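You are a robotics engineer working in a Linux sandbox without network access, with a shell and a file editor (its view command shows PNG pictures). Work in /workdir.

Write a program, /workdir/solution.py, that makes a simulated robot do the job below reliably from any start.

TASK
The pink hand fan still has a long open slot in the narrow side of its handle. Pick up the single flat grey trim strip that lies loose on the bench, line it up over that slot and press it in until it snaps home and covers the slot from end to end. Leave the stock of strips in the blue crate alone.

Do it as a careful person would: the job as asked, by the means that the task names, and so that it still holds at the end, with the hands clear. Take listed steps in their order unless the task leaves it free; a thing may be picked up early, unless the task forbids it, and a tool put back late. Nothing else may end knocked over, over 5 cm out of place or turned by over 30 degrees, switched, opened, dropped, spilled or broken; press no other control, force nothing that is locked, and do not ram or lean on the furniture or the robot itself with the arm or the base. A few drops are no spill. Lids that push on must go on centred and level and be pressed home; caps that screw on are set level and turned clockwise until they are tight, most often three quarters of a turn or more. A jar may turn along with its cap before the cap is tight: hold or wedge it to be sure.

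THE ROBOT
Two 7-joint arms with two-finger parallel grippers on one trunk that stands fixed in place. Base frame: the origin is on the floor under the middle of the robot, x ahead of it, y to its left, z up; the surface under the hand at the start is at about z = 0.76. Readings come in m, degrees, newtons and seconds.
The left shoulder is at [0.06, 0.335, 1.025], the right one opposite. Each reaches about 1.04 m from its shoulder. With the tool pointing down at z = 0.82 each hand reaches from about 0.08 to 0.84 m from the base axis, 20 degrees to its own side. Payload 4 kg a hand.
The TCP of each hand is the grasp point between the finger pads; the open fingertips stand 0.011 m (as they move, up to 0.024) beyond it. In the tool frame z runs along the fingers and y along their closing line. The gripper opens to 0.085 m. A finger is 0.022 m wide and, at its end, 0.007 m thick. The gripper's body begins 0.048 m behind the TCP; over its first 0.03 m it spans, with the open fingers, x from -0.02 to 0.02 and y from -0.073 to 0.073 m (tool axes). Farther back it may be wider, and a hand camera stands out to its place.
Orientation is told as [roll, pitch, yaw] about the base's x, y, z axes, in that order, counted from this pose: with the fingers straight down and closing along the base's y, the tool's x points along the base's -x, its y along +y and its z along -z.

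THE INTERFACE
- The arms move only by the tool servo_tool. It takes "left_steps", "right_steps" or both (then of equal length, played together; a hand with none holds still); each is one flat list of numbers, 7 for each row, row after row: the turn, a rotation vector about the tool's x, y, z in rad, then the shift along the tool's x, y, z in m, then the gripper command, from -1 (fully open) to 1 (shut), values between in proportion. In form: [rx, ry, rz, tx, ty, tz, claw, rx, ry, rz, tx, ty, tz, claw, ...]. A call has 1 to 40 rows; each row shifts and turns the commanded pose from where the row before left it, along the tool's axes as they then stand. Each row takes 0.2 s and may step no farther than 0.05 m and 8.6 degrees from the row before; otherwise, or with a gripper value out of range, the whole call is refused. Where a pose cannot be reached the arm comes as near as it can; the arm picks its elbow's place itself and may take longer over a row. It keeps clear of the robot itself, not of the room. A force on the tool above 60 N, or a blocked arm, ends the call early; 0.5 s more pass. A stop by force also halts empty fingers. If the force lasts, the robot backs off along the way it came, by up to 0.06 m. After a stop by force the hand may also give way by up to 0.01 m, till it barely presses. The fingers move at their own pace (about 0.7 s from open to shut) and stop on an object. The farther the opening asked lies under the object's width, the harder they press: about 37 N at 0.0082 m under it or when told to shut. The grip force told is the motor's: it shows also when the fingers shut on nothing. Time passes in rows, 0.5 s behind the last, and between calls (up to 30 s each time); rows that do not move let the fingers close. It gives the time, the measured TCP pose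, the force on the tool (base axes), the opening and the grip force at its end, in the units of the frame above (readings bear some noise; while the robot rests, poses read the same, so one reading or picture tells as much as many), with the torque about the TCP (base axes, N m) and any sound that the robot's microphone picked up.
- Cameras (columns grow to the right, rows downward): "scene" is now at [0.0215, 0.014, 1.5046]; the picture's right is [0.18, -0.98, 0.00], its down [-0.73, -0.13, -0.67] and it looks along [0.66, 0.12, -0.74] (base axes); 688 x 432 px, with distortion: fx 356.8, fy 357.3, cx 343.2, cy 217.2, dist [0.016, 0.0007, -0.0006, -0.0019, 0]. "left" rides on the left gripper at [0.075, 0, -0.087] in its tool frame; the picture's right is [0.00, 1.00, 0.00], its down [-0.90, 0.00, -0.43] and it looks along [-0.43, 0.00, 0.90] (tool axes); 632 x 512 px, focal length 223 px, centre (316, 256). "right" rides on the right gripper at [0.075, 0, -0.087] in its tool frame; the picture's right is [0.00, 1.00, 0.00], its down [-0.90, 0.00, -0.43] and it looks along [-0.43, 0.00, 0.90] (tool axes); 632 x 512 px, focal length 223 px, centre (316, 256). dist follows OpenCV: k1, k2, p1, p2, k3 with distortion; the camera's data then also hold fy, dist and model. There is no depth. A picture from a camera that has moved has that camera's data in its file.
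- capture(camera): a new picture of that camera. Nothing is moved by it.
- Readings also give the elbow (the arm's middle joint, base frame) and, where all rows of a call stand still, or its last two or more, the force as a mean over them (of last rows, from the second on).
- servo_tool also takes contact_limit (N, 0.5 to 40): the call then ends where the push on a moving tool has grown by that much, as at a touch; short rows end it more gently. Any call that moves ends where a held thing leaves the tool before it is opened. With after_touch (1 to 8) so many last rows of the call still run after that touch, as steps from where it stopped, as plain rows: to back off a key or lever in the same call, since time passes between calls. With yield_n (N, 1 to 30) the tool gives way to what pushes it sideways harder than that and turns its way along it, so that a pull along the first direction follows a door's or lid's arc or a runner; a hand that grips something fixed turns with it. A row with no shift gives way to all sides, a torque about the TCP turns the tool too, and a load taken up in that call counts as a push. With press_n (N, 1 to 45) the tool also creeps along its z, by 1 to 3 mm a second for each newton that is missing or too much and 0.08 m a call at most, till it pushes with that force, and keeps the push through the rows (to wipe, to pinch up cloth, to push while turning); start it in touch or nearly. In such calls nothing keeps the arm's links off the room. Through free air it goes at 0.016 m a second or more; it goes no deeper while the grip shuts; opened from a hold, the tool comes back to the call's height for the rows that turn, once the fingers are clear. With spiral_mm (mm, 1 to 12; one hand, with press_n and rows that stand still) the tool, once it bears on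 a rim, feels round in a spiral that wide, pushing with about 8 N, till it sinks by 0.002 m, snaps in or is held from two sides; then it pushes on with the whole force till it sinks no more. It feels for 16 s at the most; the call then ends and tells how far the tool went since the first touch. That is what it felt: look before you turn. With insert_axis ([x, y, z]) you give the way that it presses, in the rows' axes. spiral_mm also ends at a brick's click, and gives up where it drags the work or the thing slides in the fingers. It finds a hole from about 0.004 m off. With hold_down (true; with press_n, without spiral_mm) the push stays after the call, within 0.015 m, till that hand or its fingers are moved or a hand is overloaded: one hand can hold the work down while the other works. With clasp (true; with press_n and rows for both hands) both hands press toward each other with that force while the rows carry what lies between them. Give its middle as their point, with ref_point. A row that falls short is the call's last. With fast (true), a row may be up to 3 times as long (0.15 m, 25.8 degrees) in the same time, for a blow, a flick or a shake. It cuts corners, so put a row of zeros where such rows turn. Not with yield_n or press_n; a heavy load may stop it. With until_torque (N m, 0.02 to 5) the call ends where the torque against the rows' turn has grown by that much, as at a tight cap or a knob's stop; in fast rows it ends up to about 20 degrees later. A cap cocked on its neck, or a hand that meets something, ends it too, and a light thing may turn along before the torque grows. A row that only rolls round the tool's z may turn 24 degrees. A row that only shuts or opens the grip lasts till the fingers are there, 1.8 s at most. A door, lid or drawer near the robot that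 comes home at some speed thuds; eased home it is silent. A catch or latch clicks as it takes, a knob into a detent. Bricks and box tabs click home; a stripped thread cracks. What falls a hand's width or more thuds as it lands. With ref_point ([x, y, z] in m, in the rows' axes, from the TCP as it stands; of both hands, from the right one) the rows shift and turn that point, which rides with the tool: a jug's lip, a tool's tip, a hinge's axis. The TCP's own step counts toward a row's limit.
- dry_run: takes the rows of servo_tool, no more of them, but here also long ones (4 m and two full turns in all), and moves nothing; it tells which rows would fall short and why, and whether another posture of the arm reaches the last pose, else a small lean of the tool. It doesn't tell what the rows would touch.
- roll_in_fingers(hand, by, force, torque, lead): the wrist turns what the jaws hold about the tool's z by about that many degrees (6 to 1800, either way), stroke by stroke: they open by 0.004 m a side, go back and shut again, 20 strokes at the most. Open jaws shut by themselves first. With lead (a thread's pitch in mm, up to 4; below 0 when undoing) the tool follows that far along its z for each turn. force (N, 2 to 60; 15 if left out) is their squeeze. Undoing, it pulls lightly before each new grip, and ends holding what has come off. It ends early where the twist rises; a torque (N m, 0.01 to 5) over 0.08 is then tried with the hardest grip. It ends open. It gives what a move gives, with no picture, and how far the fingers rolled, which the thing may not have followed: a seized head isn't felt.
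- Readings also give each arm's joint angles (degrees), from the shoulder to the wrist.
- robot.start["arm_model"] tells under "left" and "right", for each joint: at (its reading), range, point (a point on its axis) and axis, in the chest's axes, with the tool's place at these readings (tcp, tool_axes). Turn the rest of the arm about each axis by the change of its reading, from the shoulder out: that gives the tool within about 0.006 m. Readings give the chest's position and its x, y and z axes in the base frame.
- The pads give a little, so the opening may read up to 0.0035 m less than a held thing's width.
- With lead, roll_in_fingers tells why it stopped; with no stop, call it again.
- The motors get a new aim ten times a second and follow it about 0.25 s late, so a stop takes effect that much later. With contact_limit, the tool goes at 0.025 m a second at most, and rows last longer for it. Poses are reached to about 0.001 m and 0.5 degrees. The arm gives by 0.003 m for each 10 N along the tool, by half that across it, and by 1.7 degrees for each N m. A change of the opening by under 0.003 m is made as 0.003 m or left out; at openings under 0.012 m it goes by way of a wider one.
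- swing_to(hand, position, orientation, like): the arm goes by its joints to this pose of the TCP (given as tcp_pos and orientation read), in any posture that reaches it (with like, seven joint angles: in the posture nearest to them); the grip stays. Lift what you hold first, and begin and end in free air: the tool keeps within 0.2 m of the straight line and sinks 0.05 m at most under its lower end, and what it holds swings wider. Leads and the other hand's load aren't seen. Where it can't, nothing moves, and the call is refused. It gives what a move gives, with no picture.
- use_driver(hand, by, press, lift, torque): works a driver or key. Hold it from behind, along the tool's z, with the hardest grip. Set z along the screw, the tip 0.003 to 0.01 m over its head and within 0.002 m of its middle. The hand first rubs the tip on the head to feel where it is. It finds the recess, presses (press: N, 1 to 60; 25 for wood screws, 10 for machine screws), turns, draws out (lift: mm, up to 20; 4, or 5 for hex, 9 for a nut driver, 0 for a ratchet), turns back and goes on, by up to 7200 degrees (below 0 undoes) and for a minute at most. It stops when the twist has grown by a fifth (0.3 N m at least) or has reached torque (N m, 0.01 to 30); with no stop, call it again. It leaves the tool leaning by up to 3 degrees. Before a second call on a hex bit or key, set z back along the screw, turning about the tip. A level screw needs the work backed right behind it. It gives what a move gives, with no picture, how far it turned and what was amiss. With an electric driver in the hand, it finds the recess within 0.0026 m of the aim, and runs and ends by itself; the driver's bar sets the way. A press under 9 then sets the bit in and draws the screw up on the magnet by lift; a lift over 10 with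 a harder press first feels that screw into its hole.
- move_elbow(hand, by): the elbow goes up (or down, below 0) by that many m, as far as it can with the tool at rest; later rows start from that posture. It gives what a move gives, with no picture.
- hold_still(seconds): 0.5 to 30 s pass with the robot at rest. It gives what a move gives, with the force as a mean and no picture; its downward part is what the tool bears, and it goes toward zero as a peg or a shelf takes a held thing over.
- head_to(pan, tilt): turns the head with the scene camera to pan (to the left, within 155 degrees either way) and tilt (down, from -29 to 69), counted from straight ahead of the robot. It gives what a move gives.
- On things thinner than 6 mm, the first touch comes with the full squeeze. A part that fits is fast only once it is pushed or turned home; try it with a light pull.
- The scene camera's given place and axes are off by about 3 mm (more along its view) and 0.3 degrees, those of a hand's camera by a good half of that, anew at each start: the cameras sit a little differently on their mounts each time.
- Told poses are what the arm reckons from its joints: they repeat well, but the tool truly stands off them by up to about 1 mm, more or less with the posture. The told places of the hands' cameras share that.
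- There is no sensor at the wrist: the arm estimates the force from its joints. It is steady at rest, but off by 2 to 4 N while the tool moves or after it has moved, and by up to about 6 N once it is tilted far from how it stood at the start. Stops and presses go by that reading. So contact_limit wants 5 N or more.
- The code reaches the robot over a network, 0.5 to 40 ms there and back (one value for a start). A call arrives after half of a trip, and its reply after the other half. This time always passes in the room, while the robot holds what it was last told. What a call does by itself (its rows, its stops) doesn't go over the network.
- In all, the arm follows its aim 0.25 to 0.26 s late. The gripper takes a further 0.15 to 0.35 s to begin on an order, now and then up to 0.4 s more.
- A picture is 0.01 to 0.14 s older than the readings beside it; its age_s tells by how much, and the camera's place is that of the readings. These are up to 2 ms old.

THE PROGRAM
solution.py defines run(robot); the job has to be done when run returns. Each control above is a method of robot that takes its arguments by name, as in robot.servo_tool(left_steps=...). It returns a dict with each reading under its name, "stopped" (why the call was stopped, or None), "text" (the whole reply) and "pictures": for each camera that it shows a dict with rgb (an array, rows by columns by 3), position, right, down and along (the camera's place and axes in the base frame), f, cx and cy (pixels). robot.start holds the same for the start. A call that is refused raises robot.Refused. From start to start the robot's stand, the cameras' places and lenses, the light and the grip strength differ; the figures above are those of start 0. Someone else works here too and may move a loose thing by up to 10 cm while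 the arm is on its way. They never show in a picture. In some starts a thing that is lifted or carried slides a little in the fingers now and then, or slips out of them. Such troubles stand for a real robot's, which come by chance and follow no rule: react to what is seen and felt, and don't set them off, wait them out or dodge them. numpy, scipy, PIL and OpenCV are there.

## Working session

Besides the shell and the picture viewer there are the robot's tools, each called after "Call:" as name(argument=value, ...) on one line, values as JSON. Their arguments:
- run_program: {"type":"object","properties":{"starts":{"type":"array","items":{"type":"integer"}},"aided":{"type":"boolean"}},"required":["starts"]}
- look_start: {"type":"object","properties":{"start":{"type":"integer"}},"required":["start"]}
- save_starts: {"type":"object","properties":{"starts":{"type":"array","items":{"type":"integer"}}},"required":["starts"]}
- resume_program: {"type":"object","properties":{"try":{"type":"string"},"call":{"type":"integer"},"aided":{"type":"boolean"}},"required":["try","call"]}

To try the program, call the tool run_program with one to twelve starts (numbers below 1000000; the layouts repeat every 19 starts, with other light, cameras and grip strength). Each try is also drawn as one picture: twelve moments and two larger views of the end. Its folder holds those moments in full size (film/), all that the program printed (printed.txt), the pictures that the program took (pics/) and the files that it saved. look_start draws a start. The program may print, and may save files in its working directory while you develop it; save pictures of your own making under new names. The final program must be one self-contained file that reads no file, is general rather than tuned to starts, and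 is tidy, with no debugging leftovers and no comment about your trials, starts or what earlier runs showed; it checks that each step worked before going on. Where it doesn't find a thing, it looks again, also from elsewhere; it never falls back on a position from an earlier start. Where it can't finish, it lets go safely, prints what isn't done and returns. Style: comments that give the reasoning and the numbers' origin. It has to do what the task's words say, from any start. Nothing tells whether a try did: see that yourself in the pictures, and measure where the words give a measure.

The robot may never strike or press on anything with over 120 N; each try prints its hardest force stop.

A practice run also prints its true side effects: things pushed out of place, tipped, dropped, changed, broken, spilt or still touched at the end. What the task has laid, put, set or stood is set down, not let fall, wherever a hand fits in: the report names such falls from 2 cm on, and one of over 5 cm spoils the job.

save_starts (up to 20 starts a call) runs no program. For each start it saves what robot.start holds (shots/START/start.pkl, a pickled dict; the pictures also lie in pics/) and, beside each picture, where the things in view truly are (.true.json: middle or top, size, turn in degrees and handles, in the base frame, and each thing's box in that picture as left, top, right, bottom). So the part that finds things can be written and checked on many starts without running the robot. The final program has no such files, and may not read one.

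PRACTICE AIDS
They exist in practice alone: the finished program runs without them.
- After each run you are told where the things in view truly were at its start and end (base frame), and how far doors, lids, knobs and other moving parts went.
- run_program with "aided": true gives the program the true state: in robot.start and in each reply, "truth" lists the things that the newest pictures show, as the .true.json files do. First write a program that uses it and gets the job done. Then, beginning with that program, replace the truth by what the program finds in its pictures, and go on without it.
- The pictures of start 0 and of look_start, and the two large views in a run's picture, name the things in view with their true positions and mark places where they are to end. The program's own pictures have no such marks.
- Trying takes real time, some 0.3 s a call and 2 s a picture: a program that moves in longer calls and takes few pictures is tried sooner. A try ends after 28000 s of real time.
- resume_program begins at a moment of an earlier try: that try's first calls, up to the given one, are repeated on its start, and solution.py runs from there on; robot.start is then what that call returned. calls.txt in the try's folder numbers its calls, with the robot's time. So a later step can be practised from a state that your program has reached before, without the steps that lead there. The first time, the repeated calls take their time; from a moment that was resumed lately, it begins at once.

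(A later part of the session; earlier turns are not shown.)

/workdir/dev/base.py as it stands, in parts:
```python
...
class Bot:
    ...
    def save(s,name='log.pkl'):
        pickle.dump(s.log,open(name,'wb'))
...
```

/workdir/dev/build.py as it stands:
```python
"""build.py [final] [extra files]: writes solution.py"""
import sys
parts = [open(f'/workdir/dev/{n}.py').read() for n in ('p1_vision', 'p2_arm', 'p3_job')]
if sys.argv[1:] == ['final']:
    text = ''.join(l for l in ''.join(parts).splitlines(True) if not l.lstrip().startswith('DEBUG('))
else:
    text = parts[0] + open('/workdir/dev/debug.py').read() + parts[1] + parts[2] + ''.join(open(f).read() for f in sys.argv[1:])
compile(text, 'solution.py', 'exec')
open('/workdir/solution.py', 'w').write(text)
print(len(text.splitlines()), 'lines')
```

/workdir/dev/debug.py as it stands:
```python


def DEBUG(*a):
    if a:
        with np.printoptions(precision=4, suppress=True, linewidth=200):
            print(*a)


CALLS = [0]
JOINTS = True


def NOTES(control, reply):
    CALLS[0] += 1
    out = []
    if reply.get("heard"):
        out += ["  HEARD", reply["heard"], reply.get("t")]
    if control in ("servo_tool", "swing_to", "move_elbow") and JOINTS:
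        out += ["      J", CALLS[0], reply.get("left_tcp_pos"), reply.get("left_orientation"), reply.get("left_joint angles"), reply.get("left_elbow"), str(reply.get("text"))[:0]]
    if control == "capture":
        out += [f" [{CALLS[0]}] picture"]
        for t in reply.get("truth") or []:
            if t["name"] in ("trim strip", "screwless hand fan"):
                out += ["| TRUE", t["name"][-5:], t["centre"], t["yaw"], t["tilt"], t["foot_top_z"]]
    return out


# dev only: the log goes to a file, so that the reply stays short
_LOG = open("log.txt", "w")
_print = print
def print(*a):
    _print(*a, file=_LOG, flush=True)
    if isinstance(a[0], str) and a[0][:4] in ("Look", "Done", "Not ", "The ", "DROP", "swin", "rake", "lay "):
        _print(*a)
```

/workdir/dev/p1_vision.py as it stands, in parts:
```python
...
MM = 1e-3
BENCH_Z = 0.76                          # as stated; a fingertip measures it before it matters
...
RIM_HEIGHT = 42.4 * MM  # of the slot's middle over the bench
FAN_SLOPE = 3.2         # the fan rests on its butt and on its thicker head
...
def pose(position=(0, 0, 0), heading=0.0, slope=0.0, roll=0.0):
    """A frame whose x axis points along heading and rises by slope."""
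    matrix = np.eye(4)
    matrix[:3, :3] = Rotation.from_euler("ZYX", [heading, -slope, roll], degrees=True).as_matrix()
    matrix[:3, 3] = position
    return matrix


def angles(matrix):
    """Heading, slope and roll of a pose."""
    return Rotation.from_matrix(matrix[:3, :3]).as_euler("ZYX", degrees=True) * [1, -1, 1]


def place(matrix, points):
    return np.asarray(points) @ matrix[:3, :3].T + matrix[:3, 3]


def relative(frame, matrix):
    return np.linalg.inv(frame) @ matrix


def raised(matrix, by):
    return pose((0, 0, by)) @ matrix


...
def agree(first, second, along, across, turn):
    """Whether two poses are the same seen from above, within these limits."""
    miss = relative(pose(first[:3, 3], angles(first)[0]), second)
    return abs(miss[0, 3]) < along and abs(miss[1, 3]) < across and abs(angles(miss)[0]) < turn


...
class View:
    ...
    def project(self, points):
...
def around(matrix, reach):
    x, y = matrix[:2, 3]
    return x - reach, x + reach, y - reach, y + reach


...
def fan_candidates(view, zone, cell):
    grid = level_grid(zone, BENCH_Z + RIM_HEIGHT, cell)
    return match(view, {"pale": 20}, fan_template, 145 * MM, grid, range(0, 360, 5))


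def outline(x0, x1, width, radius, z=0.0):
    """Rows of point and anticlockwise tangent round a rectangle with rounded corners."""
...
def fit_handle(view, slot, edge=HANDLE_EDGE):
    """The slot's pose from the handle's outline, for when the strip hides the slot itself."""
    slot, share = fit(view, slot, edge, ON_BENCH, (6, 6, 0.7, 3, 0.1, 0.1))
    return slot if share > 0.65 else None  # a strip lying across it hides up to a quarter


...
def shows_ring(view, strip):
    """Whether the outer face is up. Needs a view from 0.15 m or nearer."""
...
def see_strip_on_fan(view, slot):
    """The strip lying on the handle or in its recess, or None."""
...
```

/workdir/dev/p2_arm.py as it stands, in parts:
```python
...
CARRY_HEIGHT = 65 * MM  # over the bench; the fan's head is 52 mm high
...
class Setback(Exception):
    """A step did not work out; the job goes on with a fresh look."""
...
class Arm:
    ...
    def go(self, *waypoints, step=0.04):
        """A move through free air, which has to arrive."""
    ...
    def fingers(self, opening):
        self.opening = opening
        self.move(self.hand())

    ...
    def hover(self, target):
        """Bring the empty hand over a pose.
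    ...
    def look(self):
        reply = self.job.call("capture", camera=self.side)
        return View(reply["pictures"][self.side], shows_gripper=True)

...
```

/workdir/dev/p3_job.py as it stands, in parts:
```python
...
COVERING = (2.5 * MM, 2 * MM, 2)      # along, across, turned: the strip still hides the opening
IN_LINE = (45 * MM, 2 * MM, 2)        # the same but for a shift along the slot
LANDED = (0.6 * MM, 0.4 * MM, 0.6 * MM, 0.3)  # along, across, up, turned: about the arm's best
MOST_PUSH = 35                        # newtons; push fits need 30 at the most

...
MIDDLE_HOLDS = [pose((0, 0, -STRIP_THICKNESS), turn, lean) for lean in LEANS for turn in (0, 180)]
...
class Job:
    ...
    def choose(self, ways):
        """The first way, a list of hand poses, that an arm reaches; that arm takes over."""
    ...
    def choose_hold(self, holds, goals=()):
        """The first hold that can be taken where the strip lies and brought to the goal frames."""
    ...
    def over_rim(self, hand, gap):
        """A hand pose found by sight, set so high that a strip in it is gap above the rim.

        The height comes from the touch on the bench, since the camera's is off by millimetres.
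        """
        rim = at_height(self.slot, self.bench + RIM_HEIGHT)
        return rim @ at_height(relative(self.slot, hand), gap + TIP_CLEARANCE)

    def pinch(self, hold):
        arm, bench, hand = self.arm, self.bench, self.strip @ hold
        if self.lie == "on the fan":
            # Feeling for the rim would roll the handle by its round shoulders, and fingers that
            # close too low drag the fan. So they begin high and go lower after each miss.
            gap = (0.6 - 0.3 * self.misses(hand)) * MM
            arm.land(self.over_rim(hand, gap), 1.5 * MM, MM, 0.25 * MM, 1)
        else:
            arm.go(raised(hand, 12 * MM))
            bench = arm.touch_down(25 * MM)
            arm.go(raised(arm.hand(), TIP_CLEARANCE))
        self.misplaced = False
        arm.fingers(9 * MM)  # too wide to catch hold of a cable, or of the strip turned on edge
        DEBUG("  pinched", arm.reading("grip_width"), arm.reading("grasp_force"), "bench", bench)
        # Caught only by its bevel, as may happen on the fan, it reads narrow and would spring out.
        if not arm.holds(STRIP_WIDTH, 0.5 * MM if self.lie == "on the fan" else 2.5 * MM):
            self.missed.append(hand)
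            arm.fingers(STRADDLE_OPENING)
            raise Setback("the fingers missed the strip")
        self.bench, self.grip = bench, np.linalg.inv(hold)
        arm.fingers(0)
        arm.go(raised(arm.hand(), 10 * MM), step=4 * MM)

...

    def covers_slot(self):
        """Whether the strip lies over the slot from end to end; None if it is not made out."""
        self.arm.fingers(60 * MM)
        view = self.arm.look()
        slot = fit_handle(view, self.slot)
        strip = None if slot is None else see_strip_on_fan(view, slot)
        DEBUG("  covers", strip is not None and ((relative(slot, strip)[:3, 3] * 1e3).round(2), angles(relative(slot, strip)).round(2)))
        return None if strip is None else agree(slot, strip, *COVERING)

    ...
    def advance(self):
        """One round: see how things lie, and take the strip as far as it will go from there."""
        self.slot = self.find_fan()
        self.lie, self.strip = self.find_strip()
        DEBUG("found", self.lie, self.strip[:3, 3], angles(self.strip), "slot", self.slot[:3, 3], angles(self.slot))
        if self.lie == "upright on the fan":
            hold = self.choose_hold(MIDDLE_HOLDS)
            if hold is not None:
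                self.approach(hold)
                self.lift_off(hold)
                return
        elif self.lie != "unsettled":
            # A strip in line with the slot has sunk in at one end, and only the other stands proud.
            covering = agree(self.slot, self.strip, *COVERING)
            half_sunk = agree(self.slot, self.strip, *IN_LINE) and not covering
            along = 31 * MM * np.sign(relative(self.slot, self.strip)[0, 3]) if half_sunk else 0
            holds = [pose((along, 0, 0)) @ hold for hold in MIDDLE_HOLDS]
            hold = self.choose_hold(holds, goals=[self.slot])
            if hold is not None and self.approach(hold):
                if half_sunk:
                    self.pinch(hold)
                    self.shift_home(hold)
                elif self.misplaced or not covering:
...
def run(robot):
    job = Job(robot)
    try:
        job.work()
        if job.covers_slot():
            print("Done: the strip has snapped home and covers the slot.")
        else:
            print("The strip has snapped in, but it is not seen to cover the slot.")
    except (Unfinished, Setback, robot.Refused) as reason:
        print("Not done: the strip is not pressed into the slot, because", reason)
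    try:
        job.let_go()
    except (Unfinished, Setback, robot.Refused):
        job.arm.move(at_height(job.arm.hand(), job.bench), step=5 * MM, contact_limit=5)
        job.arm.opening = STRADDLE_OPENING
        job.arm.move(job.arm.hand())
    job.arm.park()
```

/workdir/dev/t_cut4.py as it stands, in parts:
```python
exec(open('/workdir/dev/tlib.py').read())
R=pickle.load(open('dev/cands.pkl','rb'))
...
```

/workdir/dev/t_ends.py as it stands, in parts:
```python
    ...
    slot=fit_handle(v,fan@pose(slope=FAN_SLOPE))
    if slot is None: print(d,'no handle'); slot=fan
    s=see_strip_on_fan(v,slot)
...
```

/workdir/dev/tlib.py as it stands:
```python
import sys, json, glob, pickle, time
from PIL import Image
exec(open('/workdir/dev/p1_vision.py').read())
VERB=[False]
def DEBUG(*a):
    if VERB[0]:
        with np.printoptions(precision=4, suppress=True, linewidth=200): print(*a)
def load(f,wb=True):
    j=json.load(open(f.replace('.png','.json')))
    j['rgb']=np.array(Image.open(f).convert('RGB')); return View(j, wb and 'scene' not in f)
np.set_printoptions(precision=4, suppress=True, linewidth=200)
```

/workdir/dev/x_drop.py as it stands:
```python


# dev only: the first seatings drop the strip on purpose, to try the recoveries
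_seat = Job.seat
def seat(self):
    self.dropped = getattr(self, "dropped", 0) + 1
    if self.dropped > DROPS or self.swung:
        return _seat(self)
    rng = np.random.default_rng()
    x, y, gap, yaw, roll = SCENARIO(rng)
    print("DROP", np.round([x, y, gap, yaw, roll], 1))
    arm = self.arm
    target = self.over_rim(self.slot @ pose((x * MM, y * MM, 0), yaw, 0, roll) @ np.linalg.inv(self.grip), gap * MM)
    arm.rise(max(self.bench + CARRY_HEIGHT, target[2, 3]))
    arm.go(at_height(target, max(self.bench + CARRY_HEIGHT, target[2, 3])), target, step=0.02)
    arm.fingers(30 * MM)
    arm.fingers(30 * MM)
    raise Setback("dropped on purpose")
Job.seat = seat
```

View /workdir/dev/ends.png

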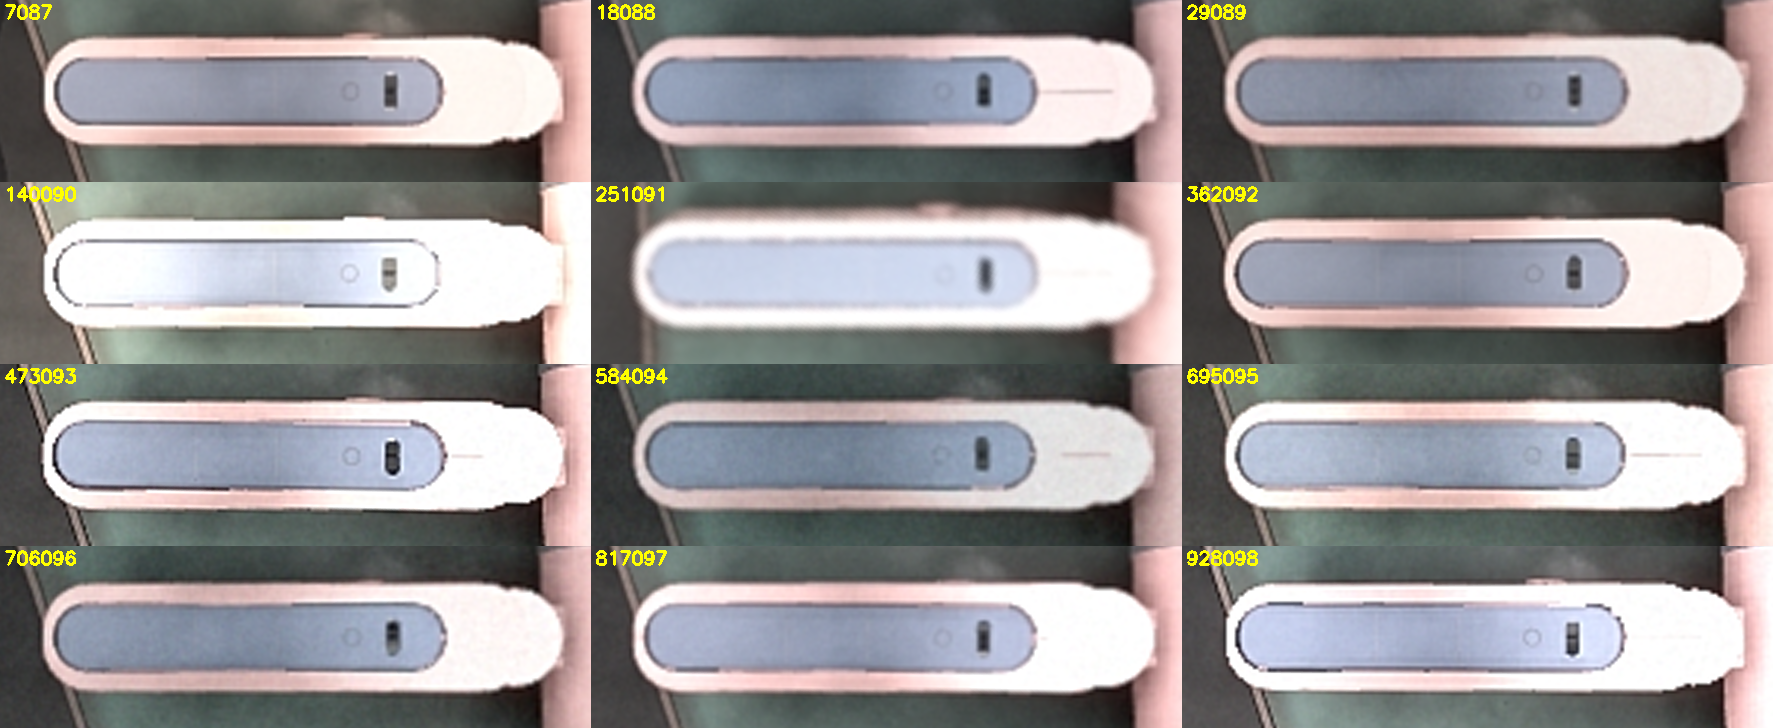

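```bash
cd /workdir && cat > dev/t_251.py <<'EOF'
exec(open('/workdir/dev/tlib.py').read())
last={}
def DEBUG(*a):
    if a: last[a[0].strip()]=a[1:]
tiles=[]
for f in sorted(glob.glob('runs/058_start251091/pics/*_left.png')):
    if int(f.split('/')[-1][:3])<356: continue
    v=load(f)
    near=pose((0.795,-0.1,BENCH_Z+RIM_HEIGHT))
    fan=fan_candidates(v,around(near,0.25),2*MM)[0][1]
    slot=fit_handle(v,fan@pose(slope=FAN_SLOPE))
    if slot is None: print(f,'no handle'); slot=fan@pose(slope=FAN_SLOPE)
    s=see_strip_on_fan(v,slot)
    r=relative(slot,s) if s is not None else None
    if s is not None: shows_ring(v,s)
    print(f.split('/')[-1],v.position.round(3),None if r is None else ((r[:3,3]*1e3).round(2),round(angles(r)[0],2),'ring',last['ring']))
    xs,ys=np.meshgrid(np.arange(-60,75,0.36)*MM,np.arange(22,-22,-0.36)*MM)
    px=v.project(place(slot,np.stack([xs,ys,0*xs],-1))).astype(np.float32)
    t=cv2.remap(v.picture['rgb'],px[...,0],px[...,1],cv2.INTER_CUBIC)
    cv2.putText(t,f.split('/')[-1][:3],(4,14),0,0.5,(255,255,0),1); tiles.append(t)
while len(tiles)%4: tiles.append(0*tiles[0])
Image.fromarray(np.vstack([np.hstack(tiles[i:i+4]) for i in range(0,len(tiles),4)])).save('/workdir/dev/cut.png')
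EOF
python3 dev/t_251.py
```

```text
356_left.png [ 0.679 -0.122  0.965] None
362_left.png [ 0.759 -0.09   0.999] (array([0.62, 2.59, 0.64]), np.float64(0.6), 'ring', (np.float32(0.023),))
364_left.png [ 0.758 -0.092  1.   ] (array([3.44, 2.78, 1.27]), np.float64(0.67), 'ring', (np.float32(0.026),))
366_left.png [ 0.792 -0.113  1.002] (array([1.13, 3.86, 0.93]), np.float64(0.26), 'ring', (np.float32(0.031),))
runs/058_start251091/pics/370_left.png no handle
370_left.png [ 0.789 -0.11   0.953] (array([3.12, 1.71, 1.13]), np.float64(3.61), 'ring', (np.float32(0.058),))
377_left.png [ 0.76  -0.091  0.998] (array([2.44, 1.59, 0.01]), np.float64(-0.43), 'ring', (np.float32(0.023),))
379_left.png [ 0.758 -0.088  0.999] (array([2.75, 1.18, 0.16]), np.float64(-0.58), 'ring', (np.float32(0.026),))
381_left.png [ 0.791 -0.114  1.002] (array([0.08, 2.68, 1.33]), np.float64(-0.99), 'ring', (np.float32(0.026),))
384_left.png [ 0.788 -0.114  0.951] (array([0.79, 2.52, 1.58]), np.float64(-0.77), 'ring', (np.float32(0.051),))
386_left.png [ 0.788 -0.114  0.951] (array([0.82, 2.6 , 1.24]), np.float64(-0.89), 'ring', (np.float32(0.049),))
390_left.png [ 0.759 -0.09   0.999] (array([2.73, 1.51, 0.27]), np.float64(-0.55), 'ring', (np.float32(0.024),))
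392_left.png [ 0.758 -0.091  0.998] (array([2.2 , 1.69, 1.01]), np.float64(-0.51), 'ring', (np.float32(0.024),))
394_left.png [ 0.789 -0.114  1.001] (array([0.45, 2.64, 0.21]), np.float64(-1.06), 'ring', (np.float32(0.029),))
397_left.png [ 0.787 -0.115  0.951] (array([0.85, 2.52, 1.78]), np.float64(-0.93), 'ring', (np.float32(0.045),))
405_left.png [ 0.758 -0.09   1.001] (array([-0.26,  1.18,  0.85]), np.float64(0.13), 'ring', (np.float32(0.018),))
408_left.png [ 0.758 -0.09   0.999] (array([-0.86,  2.58,  0.43]), np.float64(0.3), 'ring', (np.float32(0.004),))
410_left.png [ 0.787 -0.113  1.002] (array([0.31, 0.39, 2.44]), np.float64(0.81), 'ring', (np.float32(0.024),))
413_left.png [ 0.788 -0.114  0.954] (array([-0.21,  0.32,  1.63]), np.float64(0.26), 'ring', (np.float32(0.04),))
419_left.png [ 0.759 -0.09   1.   ] (array([-0.98,  2.56,  0.91]), np.float64(0.11), 'ring', (np.float32(0.005),))
421_left.png [ 0.755 -0.089  0.999] (array([0.15, 0.05, 0.99]), np.float64(0.03), 'ring', (np.float32(0.022),))
423_left.png [ 0.759 -0.114  1.   ] (array([0.05, 0.25, 1.46]), np.float64(0.05), 'ring', (np.float32(0.023),))
426_left.png [ 0.758 -0.113  0.949] (array([-0.14,  0.23,  1.28]), np.float64(0.19), 'ring', (np.float32(0.033),))
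433_left.png [ 0.759 -0.086  1.001] (array([-0.35,  2.45,  1.01]), np.float64(-0.21), 'ring', (np.float32(0.006),))
435_left.png [ 0.755 -0.088  0.999] (array([0.32, 0.69, 0.68]), np.float64(-0.27), 'ring', (np.float32(0.021),))
437_left.png [ 0.758 -0.107  1.   ] (array([-0.92, -0.18,  3.6 ]), np.float64(-1.29), 'ring', (np.float32(0.024),))
440_left.png [ 0.756 -0.108  0.951] (array([ 0.04, -0.1 ,  1.16]), np.float64(-0.78), 'ring', (np.float32(0.042),))
446_left.png [ 0.756 -0.085  1.   ] (array([0.05, 0.46, 0.79]), np.float64(-0.19), 'ring', (np.float32(0.021),))
448_left.png [ 0.756 -0.084  1.   ] (array([-0.31,  0.77,  0.7 ]), np.float64(0.28), 'ring', (np.float32(0.012),))
450_left.png [ 0.758 -0.105  1.   ] (array([ 0.32, -0.41,  2.7 ]), np.float64(-0.71), 'ring', (np.float32(0.025),))
453_left.png [ 0.756 -0.103  0.95 ] (array([-0.02, -0.37,  1.2 ]), np.float64(-0.39), 'ring', (np.float32(0.041),))
461_left.png [ 0.756 -0.082  0.997] (array([-0.25,  2.45,  0.95]), np.float64(-0.05), 'ring', (np.float32(0.003),))
463_left.png [ 0.755 -0.081  1.   ] (array([0.29, 0.16, 0.87]), np.float64(0.22), 'ring', (np.float32(0.023),))
```

View /workdir/dev/cut.png

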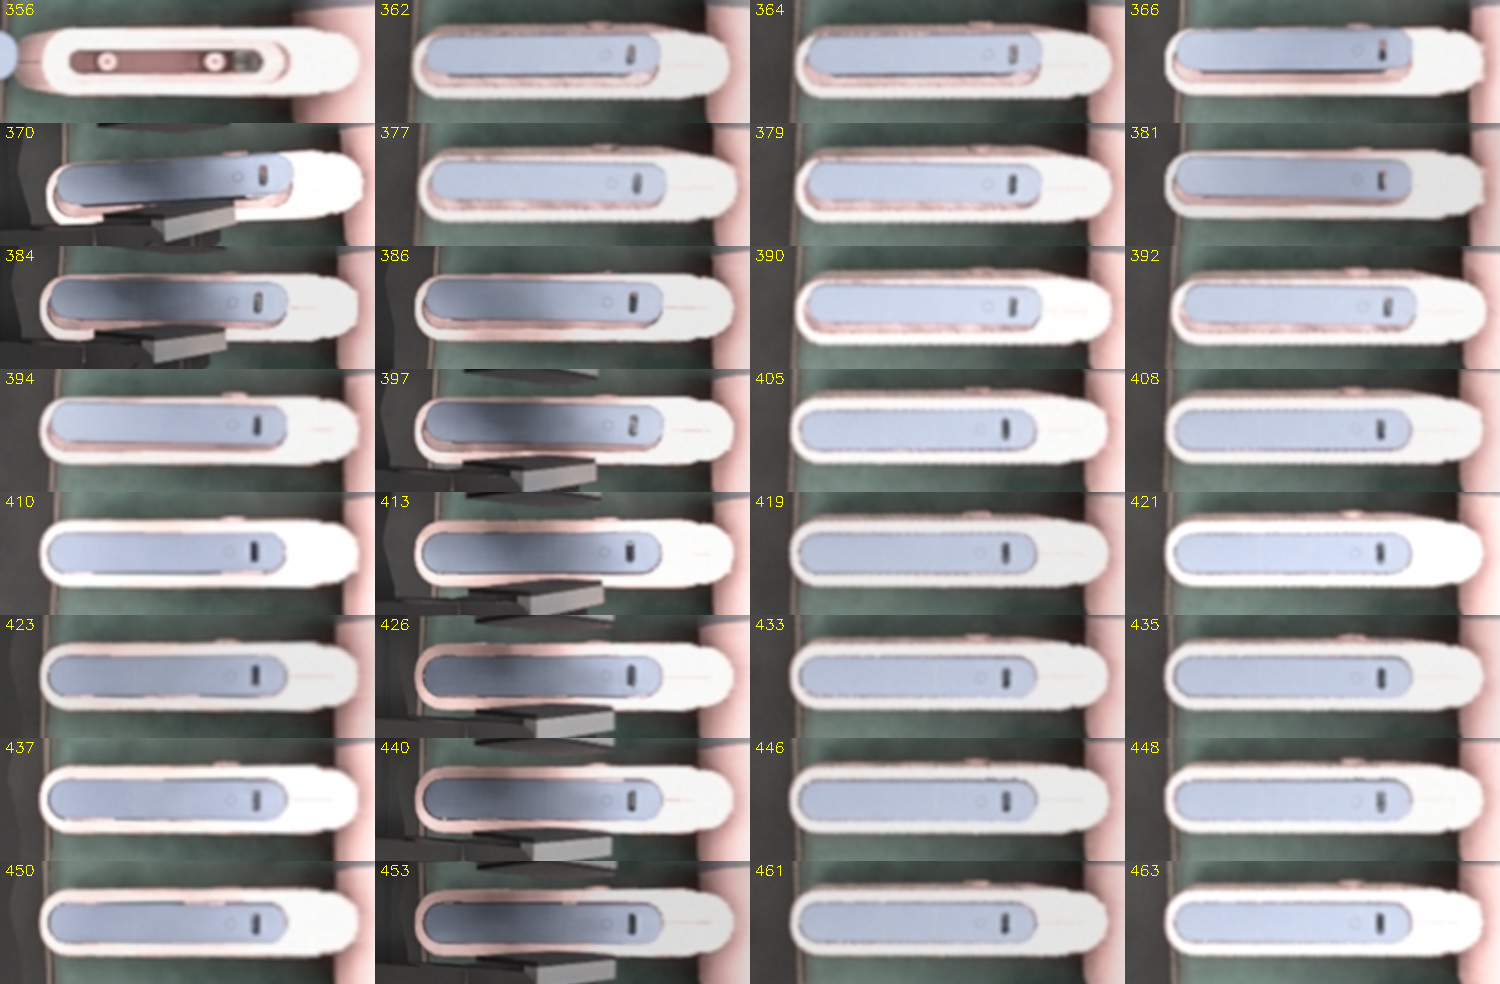

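```bash
cd /workdir && python3 - <<'EOF'
import glob,cv2,numpy as np
from PIL import Image
fs=[f for f in sorted(glob.glob('runs/058_start251091/pics/*.png')) if 'scene' not in f and 0<int(f.split('/')[-1][:3])<360]
keep=['016','036','049','068','076','099','108','126','132','149','154','165','183','189','202','211','220','227','231','237','251','256','273','277','289','293','307','313','323','340','345','356']
tiles=[]
for f in fs:
    if f.split('/')[-1][:3] not in keep: continue
    t=np.array(Image.open(f).convert('RGB'))[60:460,116:516]
    t=cv2.resize(t,(240,240),interpolation=cv2.INTER_AREA)
    cv2.putText(t,f.split('/')[-1][:5],(4,16),0,0.6,(255,255,0),2); tiles.append(t)
while len(tiles)%8: tiles.append(0*tiles[0])
Image.fromarray(np.vstack([np.hstack(tiles[i:i+8]) for i in range(0,len(tiles),8)])).save('dev/cut.png')
EOF
```

```text
(no output)
```

View /workdir/dev/cut.png

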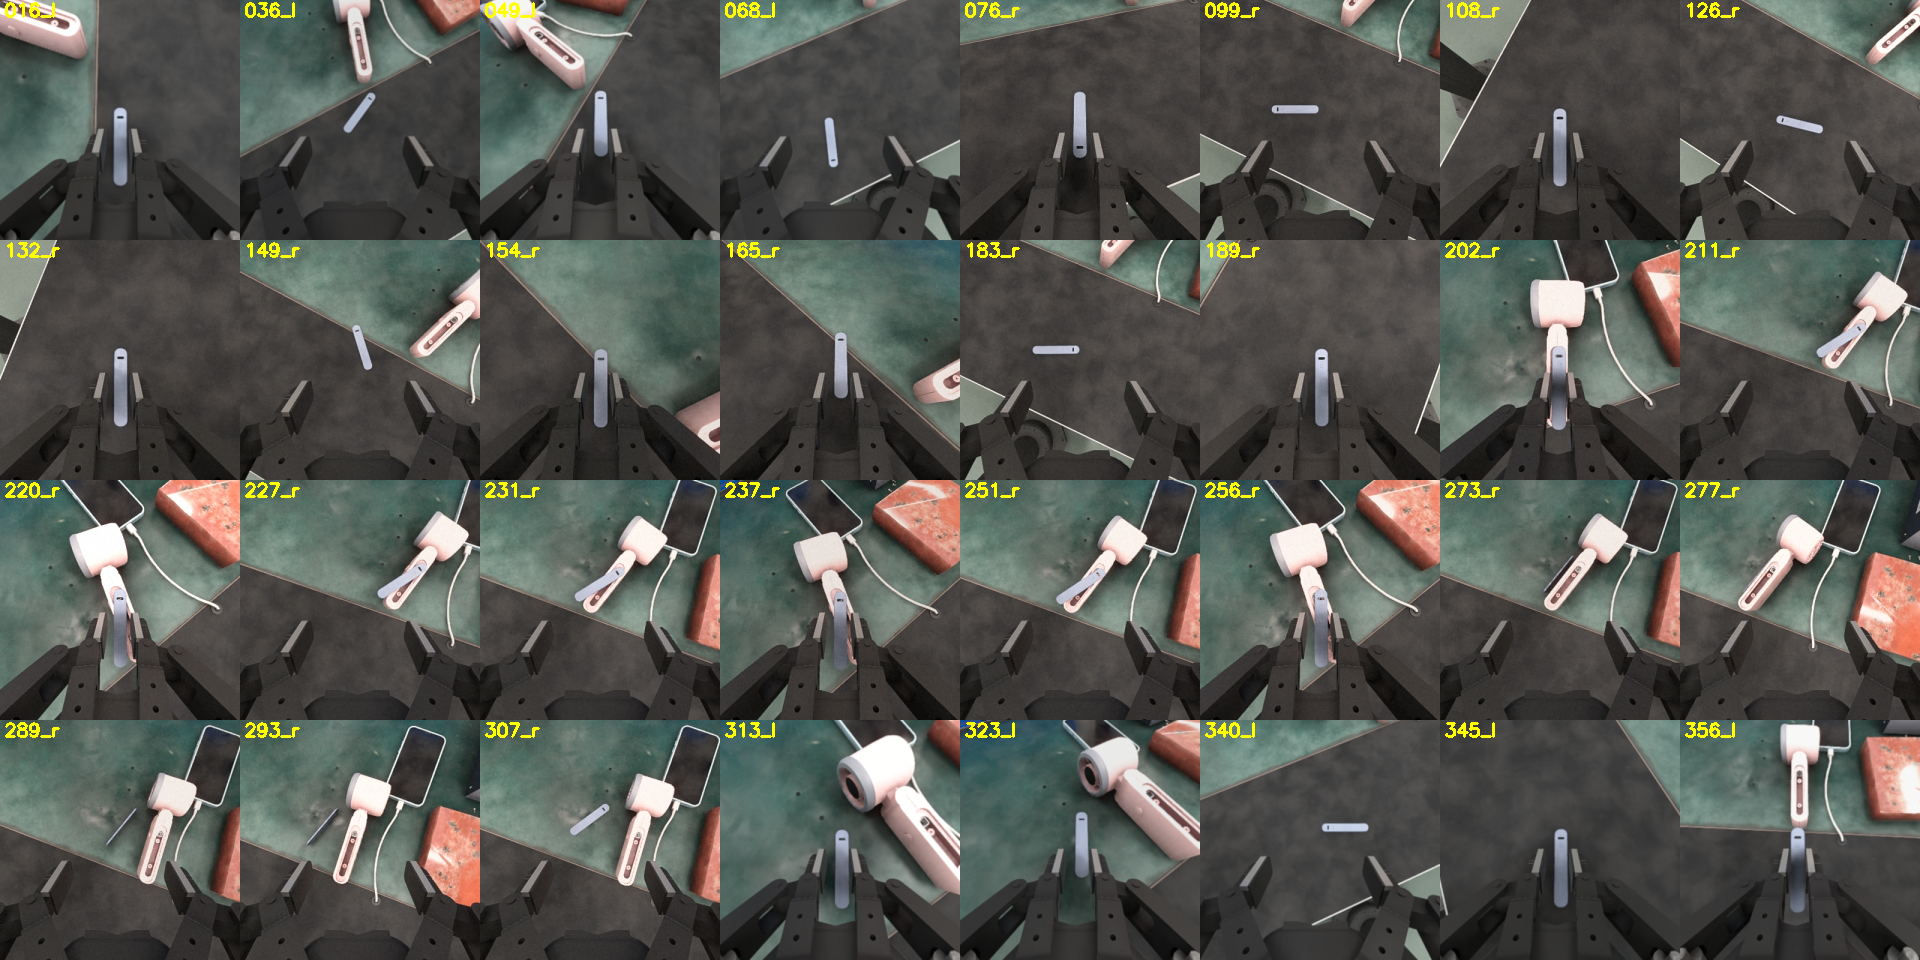

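```bash
cd /workdir && cp dev/p3_job.py dev/p3_v5.bak && python3 - <<'EOF'
p='dev/p3_job.py'
s=open(p).read()
def rep(old,new):
    global s
    assert s.count(old)==1,old
    s=s.replace(old,new)
rep('''IN_LINE = (45 * MM, 2 * MM, 2)        # the same but for a shift along the slot
''','''IN_LINE = (45 * MM, 2 * MM, 2)        # the same but for a shift along the slot
ROUGHLY_IN_LINE = (45 * MM, 6 * MM, 6)  # that with the error of a slanted view added
''')
a=s.index('    def covers_slot(self):'); b=s.index('        arm.fingers(0)\n        unloaded')
s=s[:a]+'''    def look_at_slot(self):
        """Measure handle and strip from just above; gives the view, or None if either is unclear."""
        self.arm.fingers(60 * MM)
        view = self.arm.look()
        slot = fit_handle(view, self.slot)
        strip = None if slot is None else see_strip_on_fan(view, slot)
        DEBUG("  covers", strip is not None and ((relative(slot, strip)[:3, 3] * 1e3).round(2), angles(relative(slot, strip)).round(2)))
        if strip is None:
            return None
        self.slot, self.strip = slot, strip
        return view

    def covers_slot(self):
        return agree(self.slot, self.strip, *COVERING)

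    def lies_ready(self):
        """Whether a strip found on the fan only needs pressing; if so, the hand ends over it.

        That is judged from straight above: seen aslant, the handle's flank shifts its outline.
        """
        if not agree(self.slot, self.strip, *ROUGHLY_IN_LINE):
            return False
        way = self.choose([[raised(self.slot @ hold, lift) for lift in (0, CARRY_HEIGHT)]
                           for hold in MIDDLE_HOLDS])
        if way is None:
            return False
        hold = relative(self.slot, way[0])
        self.arm.hover(way[0])
        self.arm.go(self.over_rim(way[0], 14 * MM), step=0.02)
        view = self.look_at_slot()
        if view is None or self.misplaced or not self.covers_slot():
            return False
        self.arm.go(self.over_rim(self.slot @ hold, 14 * MM))
        return shows_ring(view, self.strip)

    def press(self):
        """Push on the strip's middle with shut fingertips, ever harder, till it snaps."""
        arm = self.arm
        if self.look_at_slot() is None:
            raise Setback("the strip is not made out on the slot")
        if not self.covers_slot():
            self.misplaced = True
            raise Setback("the strip lies askew on the slot")
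'''+s[b:]
rep('''        if self.lie == "upright on the fan":
            hold = self.choose_hold(MIDDLE_HOLDS)
''','''        if self.lie == "on the fan" and self.lies_ready():
            self.press()
            return
        if self.lie == "upright on the fan":
            hold = self.choose_hold(MIDDLE_HOLDS)
''')
rep('''            covering = agree(self.slot, self.strip, *COVERING)
''','''            covering = self.covers_slot()
''')
rep('''        if job.covers_slot():
''','''        if job.look_at_slot() is not None and job.covers_slot():
''')
open(p,'w').write(s)
EOF
sed -n 4,20p dev/p3_job.py; python3 dev/build.py
```

```text
ROUNDS = 40                           # a strip that has slipped out may take three to get back
LEANS = (32, 38, 26, 44, 20, 50, 14)  # best first: camera over the strip; more lean, more reach
PEER_HEIGHT = 100 * MM                # the camera then takes in 0.3 m to each side
STRADDLE_OPENING = 23 * MM            # 4 mm spare on each side of the strip
TIP_CLEARANCE = 0.5 * MM              # the fingertips close this far over what the strip lies on
RELEASE_GAP = 2.5 * MM                # any nearer, a strip that tilts in the grip drags the fan
FAN_SWING = 21                        # shifts the handle's middle by 4 cm: both within the limits
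FAN_PIVOT = 120 * MM                  # turned about here, the head's drag does not work its hinge
UNMOVED = (10 * MM, 10 * MM, 6)       # along, across, turned: twice what two views differ by
COVERING = (2.5 * MM, 2 * MM, 2)      # along, across, turned: the strip still hides the opening
IN_LINE = (45 * MM, 2 * MM, 2)        # the same but for a shift along the slot
ROUGHLY_IN_LINE = (45 * MM, 6 * MM, 6)  # that with the error of a slanted view added
LANDED = (0.6 * MM, 0.4 * MM, 0.6 * MM, 0.3)  # along, across, up, turned: about the arm's best
MOST_PUSH = 35                        # newtons; push fits need 30 at the most

# A hold is the hand's pose in the strip's frame. For seating, the strip is pinched at its middle.
1172 lines
```

Call:
resume_program(try="058_start251091", call=315)

```text
start 251091: the program ran to its end; ended at 783 s after 102 calls; force stops 0; side effects: none; picture: runs/059_start251091/film.png
truly, at the start (base frame, m): screwless hand fan middle [0.813, -0.078, 0.783], turned -18.0 degrees; charging cable middle [0.814, -0.17, 0.763]; red work block middle [0.85, -0.3, 0.775], turned -87.0 degrees; driver bit middle [0.753, -0.511, 0.777], turned to -0.0 degrees (shut 0.0, open 360.0); trim strip middle [0.72, 0.05, 0.761], turned -90.0 degrees; small screwdriver middle [0.891, -0.374, 0.764], turned -78.0 degrees; fan head middle [0.897, -0.106, 0.788], turned to 0.0 degrees (shut 0.0, open 80.0)
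truly, at the end (base frame, m): screwless hand fan middle [0.808, -0.117, 0.783], turned 3.0 degrees
truly, parts that move: driver bit turns from 0 (shut) to 360 (open) degrees: -0 at the start, -0 to -0 on the way, -0 at the end; fan head turns from 0 (shut) to 80 (open) degrees: 0 at the start, 0 to 2.6 on the way, 2.6 at the end; fan button slides from 0 (shut) to 1 (open) mm: -0 at the start, -0 to -0 on the way, -0 at the end
Looking again: stopped in row 4 (left hand): the held thing left the tool; the commanded pose is now the measured one
lay down True [0.59   0.09   0.7704]
Looking again: stopped in row 1 (left hand): the held thing left the tool; the commanded pose is now the measured one
Done: the strip has snapped home and covers the slot.
```

```bash
cd /workdir && grep -v "^      J\|fit \|flat?\|fan?\|cutout\|  press\|stopped: " runs/059*/log.txt | cut -c1-200
```

```text
 [4] picture
 [6] picture
 [8] picture
found flat [ 0.6062 -0.0147  0.7594] [27.5677 -0.0007 -0.02  ] slot [ 0.7989 -0.1166  0.8009] [ 2.6453  3.2002 -0.0082]
hold left [-0. 38. -0.]
 [10] picture
 [13] picture
    ring 0.045
  pinched 0.0145 21.9 bench 0.7602587600883126
Looking again: stopped in row 4 (left hand): the held thing left the tool; the commanded pose is now the measured one
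  unwind [ 10.3   5.6  26.6  99.5  -2.8  75.4 117. ] [-21.6   6.3  -9.3  98.4   1.2  75.5 112.2]
  unwound [-18.9   6.3  -6.5  98.3   1.2  75.6 112.2] 650.0 None
 [27] picture
 [29] picture
found flat [ 0.6308 -0.0265  0.7593] [-67.5086   0.0078   0.0104] slot [ 0.7989 -0.1164  0.8007] [ 2.6339  3.2071 -0.0087]
hold left [-0. 38. -0.]
 [31] picture
 [34] picture
    ring 0.003
hold left [ 0. 50.  0.]
 [37] picture
 [40] picture
    ring 0.002
  pinched 0.0145 22.5 bench 0.7604269210209714
lay down True [0.59   0.09   0.7704]
  unwind [-40.5   7.8 -31.   97.6   4.1  75.8 108.7] [-21.6   6.3  -9.3  98.4   1.2  75.5 112.2]
 [54] picture
 [56] picture
found flat [0.5707 0.0486 0.7591] [66.2083  0.036  -0.008 ] slot [ 0.7995 -0.1164  0.8015] [ 2.7009  3.2014 -0.0118]
hold left [ 0. 38. -0.]
 [58] picture
 [61] picture
    ring 0.044
  pinched 0.0145 23.1 bench 0.7602157249294109
 [71] picture
  grip [ 1.1966 -3.1166  1.3496] [ 0.4049 35.7031  0.0271]
 [73] picture
  grip [ 1.3813 -3.1192  0.4333] [ 0.1632 35.7135  0.0271]
  off [ 1.02 -0.12  5.24] 0.19
  landed [0.47 0.6  0.49] 0.19
Looking again: stopped in row 1 (left hand): the held thing left the tool; the commanded pose is now the measured one
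  unwind [ -4.6   5.9   9.9  99.   -1.   75.2 114.5] [-21.6   6.3  -9.3  98.4   1.2  75.5 112.2]
 [79] picture
 [81] picture
found on the fan [ 0.797  -0.114   0.8008] [ 2.5432  3.1142 -0.1707] slot [ 0.7983 -0.1161  0.7998] [ 2.679   3.2275 -0.1445]
 [85] picture
  covers (array([0.02, 0.27, 1.73]), array([-0.35, -0.07,  0.01]))
    ring 0.043
 [88] picture
  covers (array([0.43, 0.29, 3.16]), array([-0.17,  0.06,  0.  ]))
  HEARD snap 772.8       J 98 [0.7891, -0.1171, 0.8277] [0.8, 42.4, -176.9] [54.0, 74.6, 47.4, 41.1, -19.7, 40.7, -41.9] [0.305, 0.005, 1.132] 
 [101] picture
  covers (array([-0.14,  0.07,  1.03]), array([-0.38, -0.12,  0.  ]))
Done: the strip has snapped home and covers the slot.
```

Call:
resume_program(try="058_start251091", call=356)

```text
start 251091: the program ran to its end; ended at 959 s after 166 calls; force stops 0; side effects: none; picture: runs/060_start251091/film.png
truly, at the start (base frame, m): screwless hand fan middle [0.813, -0.078, 0.783], turned -18.0 degrees; charging cable middle [0.814, -0.17, 0.763]; red work block middle [0.85, -0.3, 0.775], turned -87.0 degrees; driver bit middle [0.753, -0.511, 0.777], turned to -0.0 degrees (shut 0.0, open 360.0); trim strip middle [0.72, 0.05, 0.761], turned -90.0 degrees; small screwdriver middle [0.891, -0.374, 0.764], turned -78.0 degrees; fan head middle [0.897, -0.106, 0.788], turned to 0.0 degrees (shut 0.0, open 80.0)
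truly, at the end (base frame, m): screwless hand fan middle [0.807, -0.119, 0.783], turned 4.0 degrees
truly, parts that move: driver bit turns from 0 (shut) to 360 (open) degrees: -0 at the start, -0 to -0 on the way, -0 at the end; fan head turns from 0 (shut) to 80 (open) degrees: 0 at the start, 0 to 2.5 on the way, 2.5 at the end; fan button slides from 0 (shut) to 1 (open) mm: -0 at the start, -0 to -0 on the way, -0 at the end
Looking again: stopped in row 1 (left hand): the held thing left the tool; the commanded pose is now the measured one
Looking again: stopped in row 7 (right hand): the held thing left the tool; the commanded pose is now the measured one
Looking again: the fingers missed the strip
Looking again: stopped in row 3 (right hand): the held thing left the tool; the commanded pose is now the measured one
Looking again: stopped in row 6 (right hand): the held thing left the tool; the commanded pose is now the measured one
rake [ 0.03    0.022  -0.0139] [22.5952 32.      0.    ]
Done: the strip has snapped home and covers the slot.
```

```bash
cd /workdir && grep -v "^      J\|fit \|flat?\|fan?\|cutout\|  press\|stopped: \|unwind\|unwound\|picture" runs/060*/log.txt | cut -c1-200; cat > dev/s_side.py <<'EOF'

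DROPS = 2
def SCENARIO(rng):
    return rng.uniform(-8, 8), rng.choice([-1, 1]) * rng.uniform(1, 4), rng.uniform(3, 7), rng.uniform(-3, 3), rng.uniform(-3, 3)
EOF
python3 dev/build.py dev/x_drop.py dev/s_side.py
```

```text
found flat [ 0.606  -0.0146  0.7595] [27.5449 -0.0238 -0.014 ] slot [ 0.7975 -0.1196  0.8   ] [ 4.3219  3.2014 -0.0307]
hold left [ 0. 38.  0.]
    ring 0.043
  pinched 0.0145 22.9 bench 0.7603631731142168
  grip [ 0.2072 -3.0786  0.8291] [-0.223  35.9666 -0.024 ]
  grip [ 0.2854 -3.1447  1.1607] [ 0.1847 35.9598 -0.0255]
  off [ 0.79 -0.5   5.27] -0.95
Looking again: stopped in row 1 (left hand): the held thing left the tool; the commanded pose is now the measured one
found on the fan [ 0.7978 -0.1193  0.802 ] [30.4206  2.7436 -1.6346] slot [ 0.7982 -0.1189  0.8003] [ 4.4565  3.1983 -0.2382]
hold right [ 0. 32. -0.]
    ring 0.081
  landed [-0.17 -0.1  -0.05] 0.01
  pinched 0.0145 23.8 bench 0.7603631731142168
  grip [ 0.4326 -1.6559  0.4474] [ 0.2765 30.2032 -0.0019]
Looking again: stopped in row 7 (right hand): the held thing left the tool; the commanded pose is now the measured one
found on the fan [ 0.7772 -0.1213  0.8011] [-24.7801   2.7581   1.5849] slot [ 0.7922 -0.1185  0.7994] [4.0358 3.1831 0.0547]
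hold right [ 0. 32. -0.]
    ring 0.086
  landed [ 0.03  0.29 -0.4 ] 0.28
  landed [-0.76  0.37  0.41] -0.02
  landed [ 0.7  -0.14  0.71] -0.02
  landed [-0.46 -0.21 -0.49] -0.02
  landed [0.53 0.49 0.11] -0.02
  pinched 0.0096 0.0 bench 0.7603631731142168
Looking again: the fingers missed the strip
found on the fan [ 0.7768 -0.1234  0.8004] [-28.4419   2.6718   1.7551] slot [ 0.7927 -0.1182  0.7991] [4.0384 3.1978 0.0538]
hold right [ 0. 32. -0.]
    ring 0.09
  landed [-0.06  0.34 -0.56] -0.33
  landed [ 0.69 -0.4   0.1 ] -0.23
  pinched 0.0139 21.3 bench 0.7603631731142168
Looking again: stopped in row 3 (right hand): the held thing left the tool; the commanded pose is now the measured one
found on the fan [ 0.7745 -0.1259  0.8003] [-38.3737   2.3889   2.216 ] slot [ 0.7925 -0.1186  0.799 ] [3.9481 3.1968 0.0583]
hold right [ 0. 32. -0.]
    ring 0.099
  landed [-1.11  0.27 -0.32] 0.15
  landed [-0.4   0.2  -0.12] 0.15
  pinched 0.0145 22.2 bench 0.7603631731142168
  grip [ 0.0435 -1.2851  1.1865] [ 1.6743 30.8536  0.0473]
Looking again: stopped in row 6 (right hand): the held thing left the tool; the commanded pose is now the measured one
  unsettled? [ 0.7316 -0.1245  0.7743] 71 16
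found unsettled [ 0.7316 -0.1245  0.7743] [-157.4048   -0.        0.    ] slot [ 0.792  -0.1188  0.7994] [3.8803 3.2184 0.064 ]
rake [ 0.03    0.022  -0.0139] [22.5952 32.      0.    ]
found flat [ 0.7223 -0.0968  0.7587] [10.6587 -0.0856  0.0061] slot [ 0.7923 -0.1173  0.8011] [ 4.0297  3.2064 -0.0139]
hold right [ 0. 50.  0.]
flipped [ 25.1  45.9   1.8 103.8 -26.9 -20.2  16. ]
    ring 0.1
  pinched 0.0145 22.1 bench 0.7599073535560229
  grip [-0.8963 -1.7591  0.633 ] [ 2.1712 51.0318 -0.0509]
  grip [-0.9128 -1.5687  0.0365] [ 1.7632 51.0271 -0.0514]
  off [-1.03  0.99  5.41] 0.86
  landed [-0.14 -0.7  -0.01] -0.34
  landed [-0.23  0.22 -0.21] 0.66
  landed [-0.12  0.29 -0.61] 0.56
  landed [-0.19 -0.19  0.19] -0.14
  grip [-0.4142 -1.2632 -0.3833] [ 2.4637 51.0273 -0.0528]
  off [-0.49 -0.51  0.16] -0.87
  landed [ 0.46 -0.33  0.26] -0.17
  grip [-0.1232 -1.2473 -1.2412] [ 2.1116 51.0138 -0.0552]
  off [ 0.17 -0.18  0.24] 0.14
  covers (array([-0.69,  0.21,  2.27]), array([ 0.13, -0.01, -0.  ]))
  HEARD snap 949.5       J 162 [0.3968, 0.4068, 1.0535] [-0.1, 0.2, 80.1] [4.4, 5.5, 19.6, 99.6, -2.1, 75.2, 115.6] [0.1032, 0.332, 1.4432] 
  covers (array([-0.38,  0.03,  1.66]), array([ 0.19, -0.25, -0.  ]))
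Done: the strip has snapped home and covers the slot.
1195 lines
```

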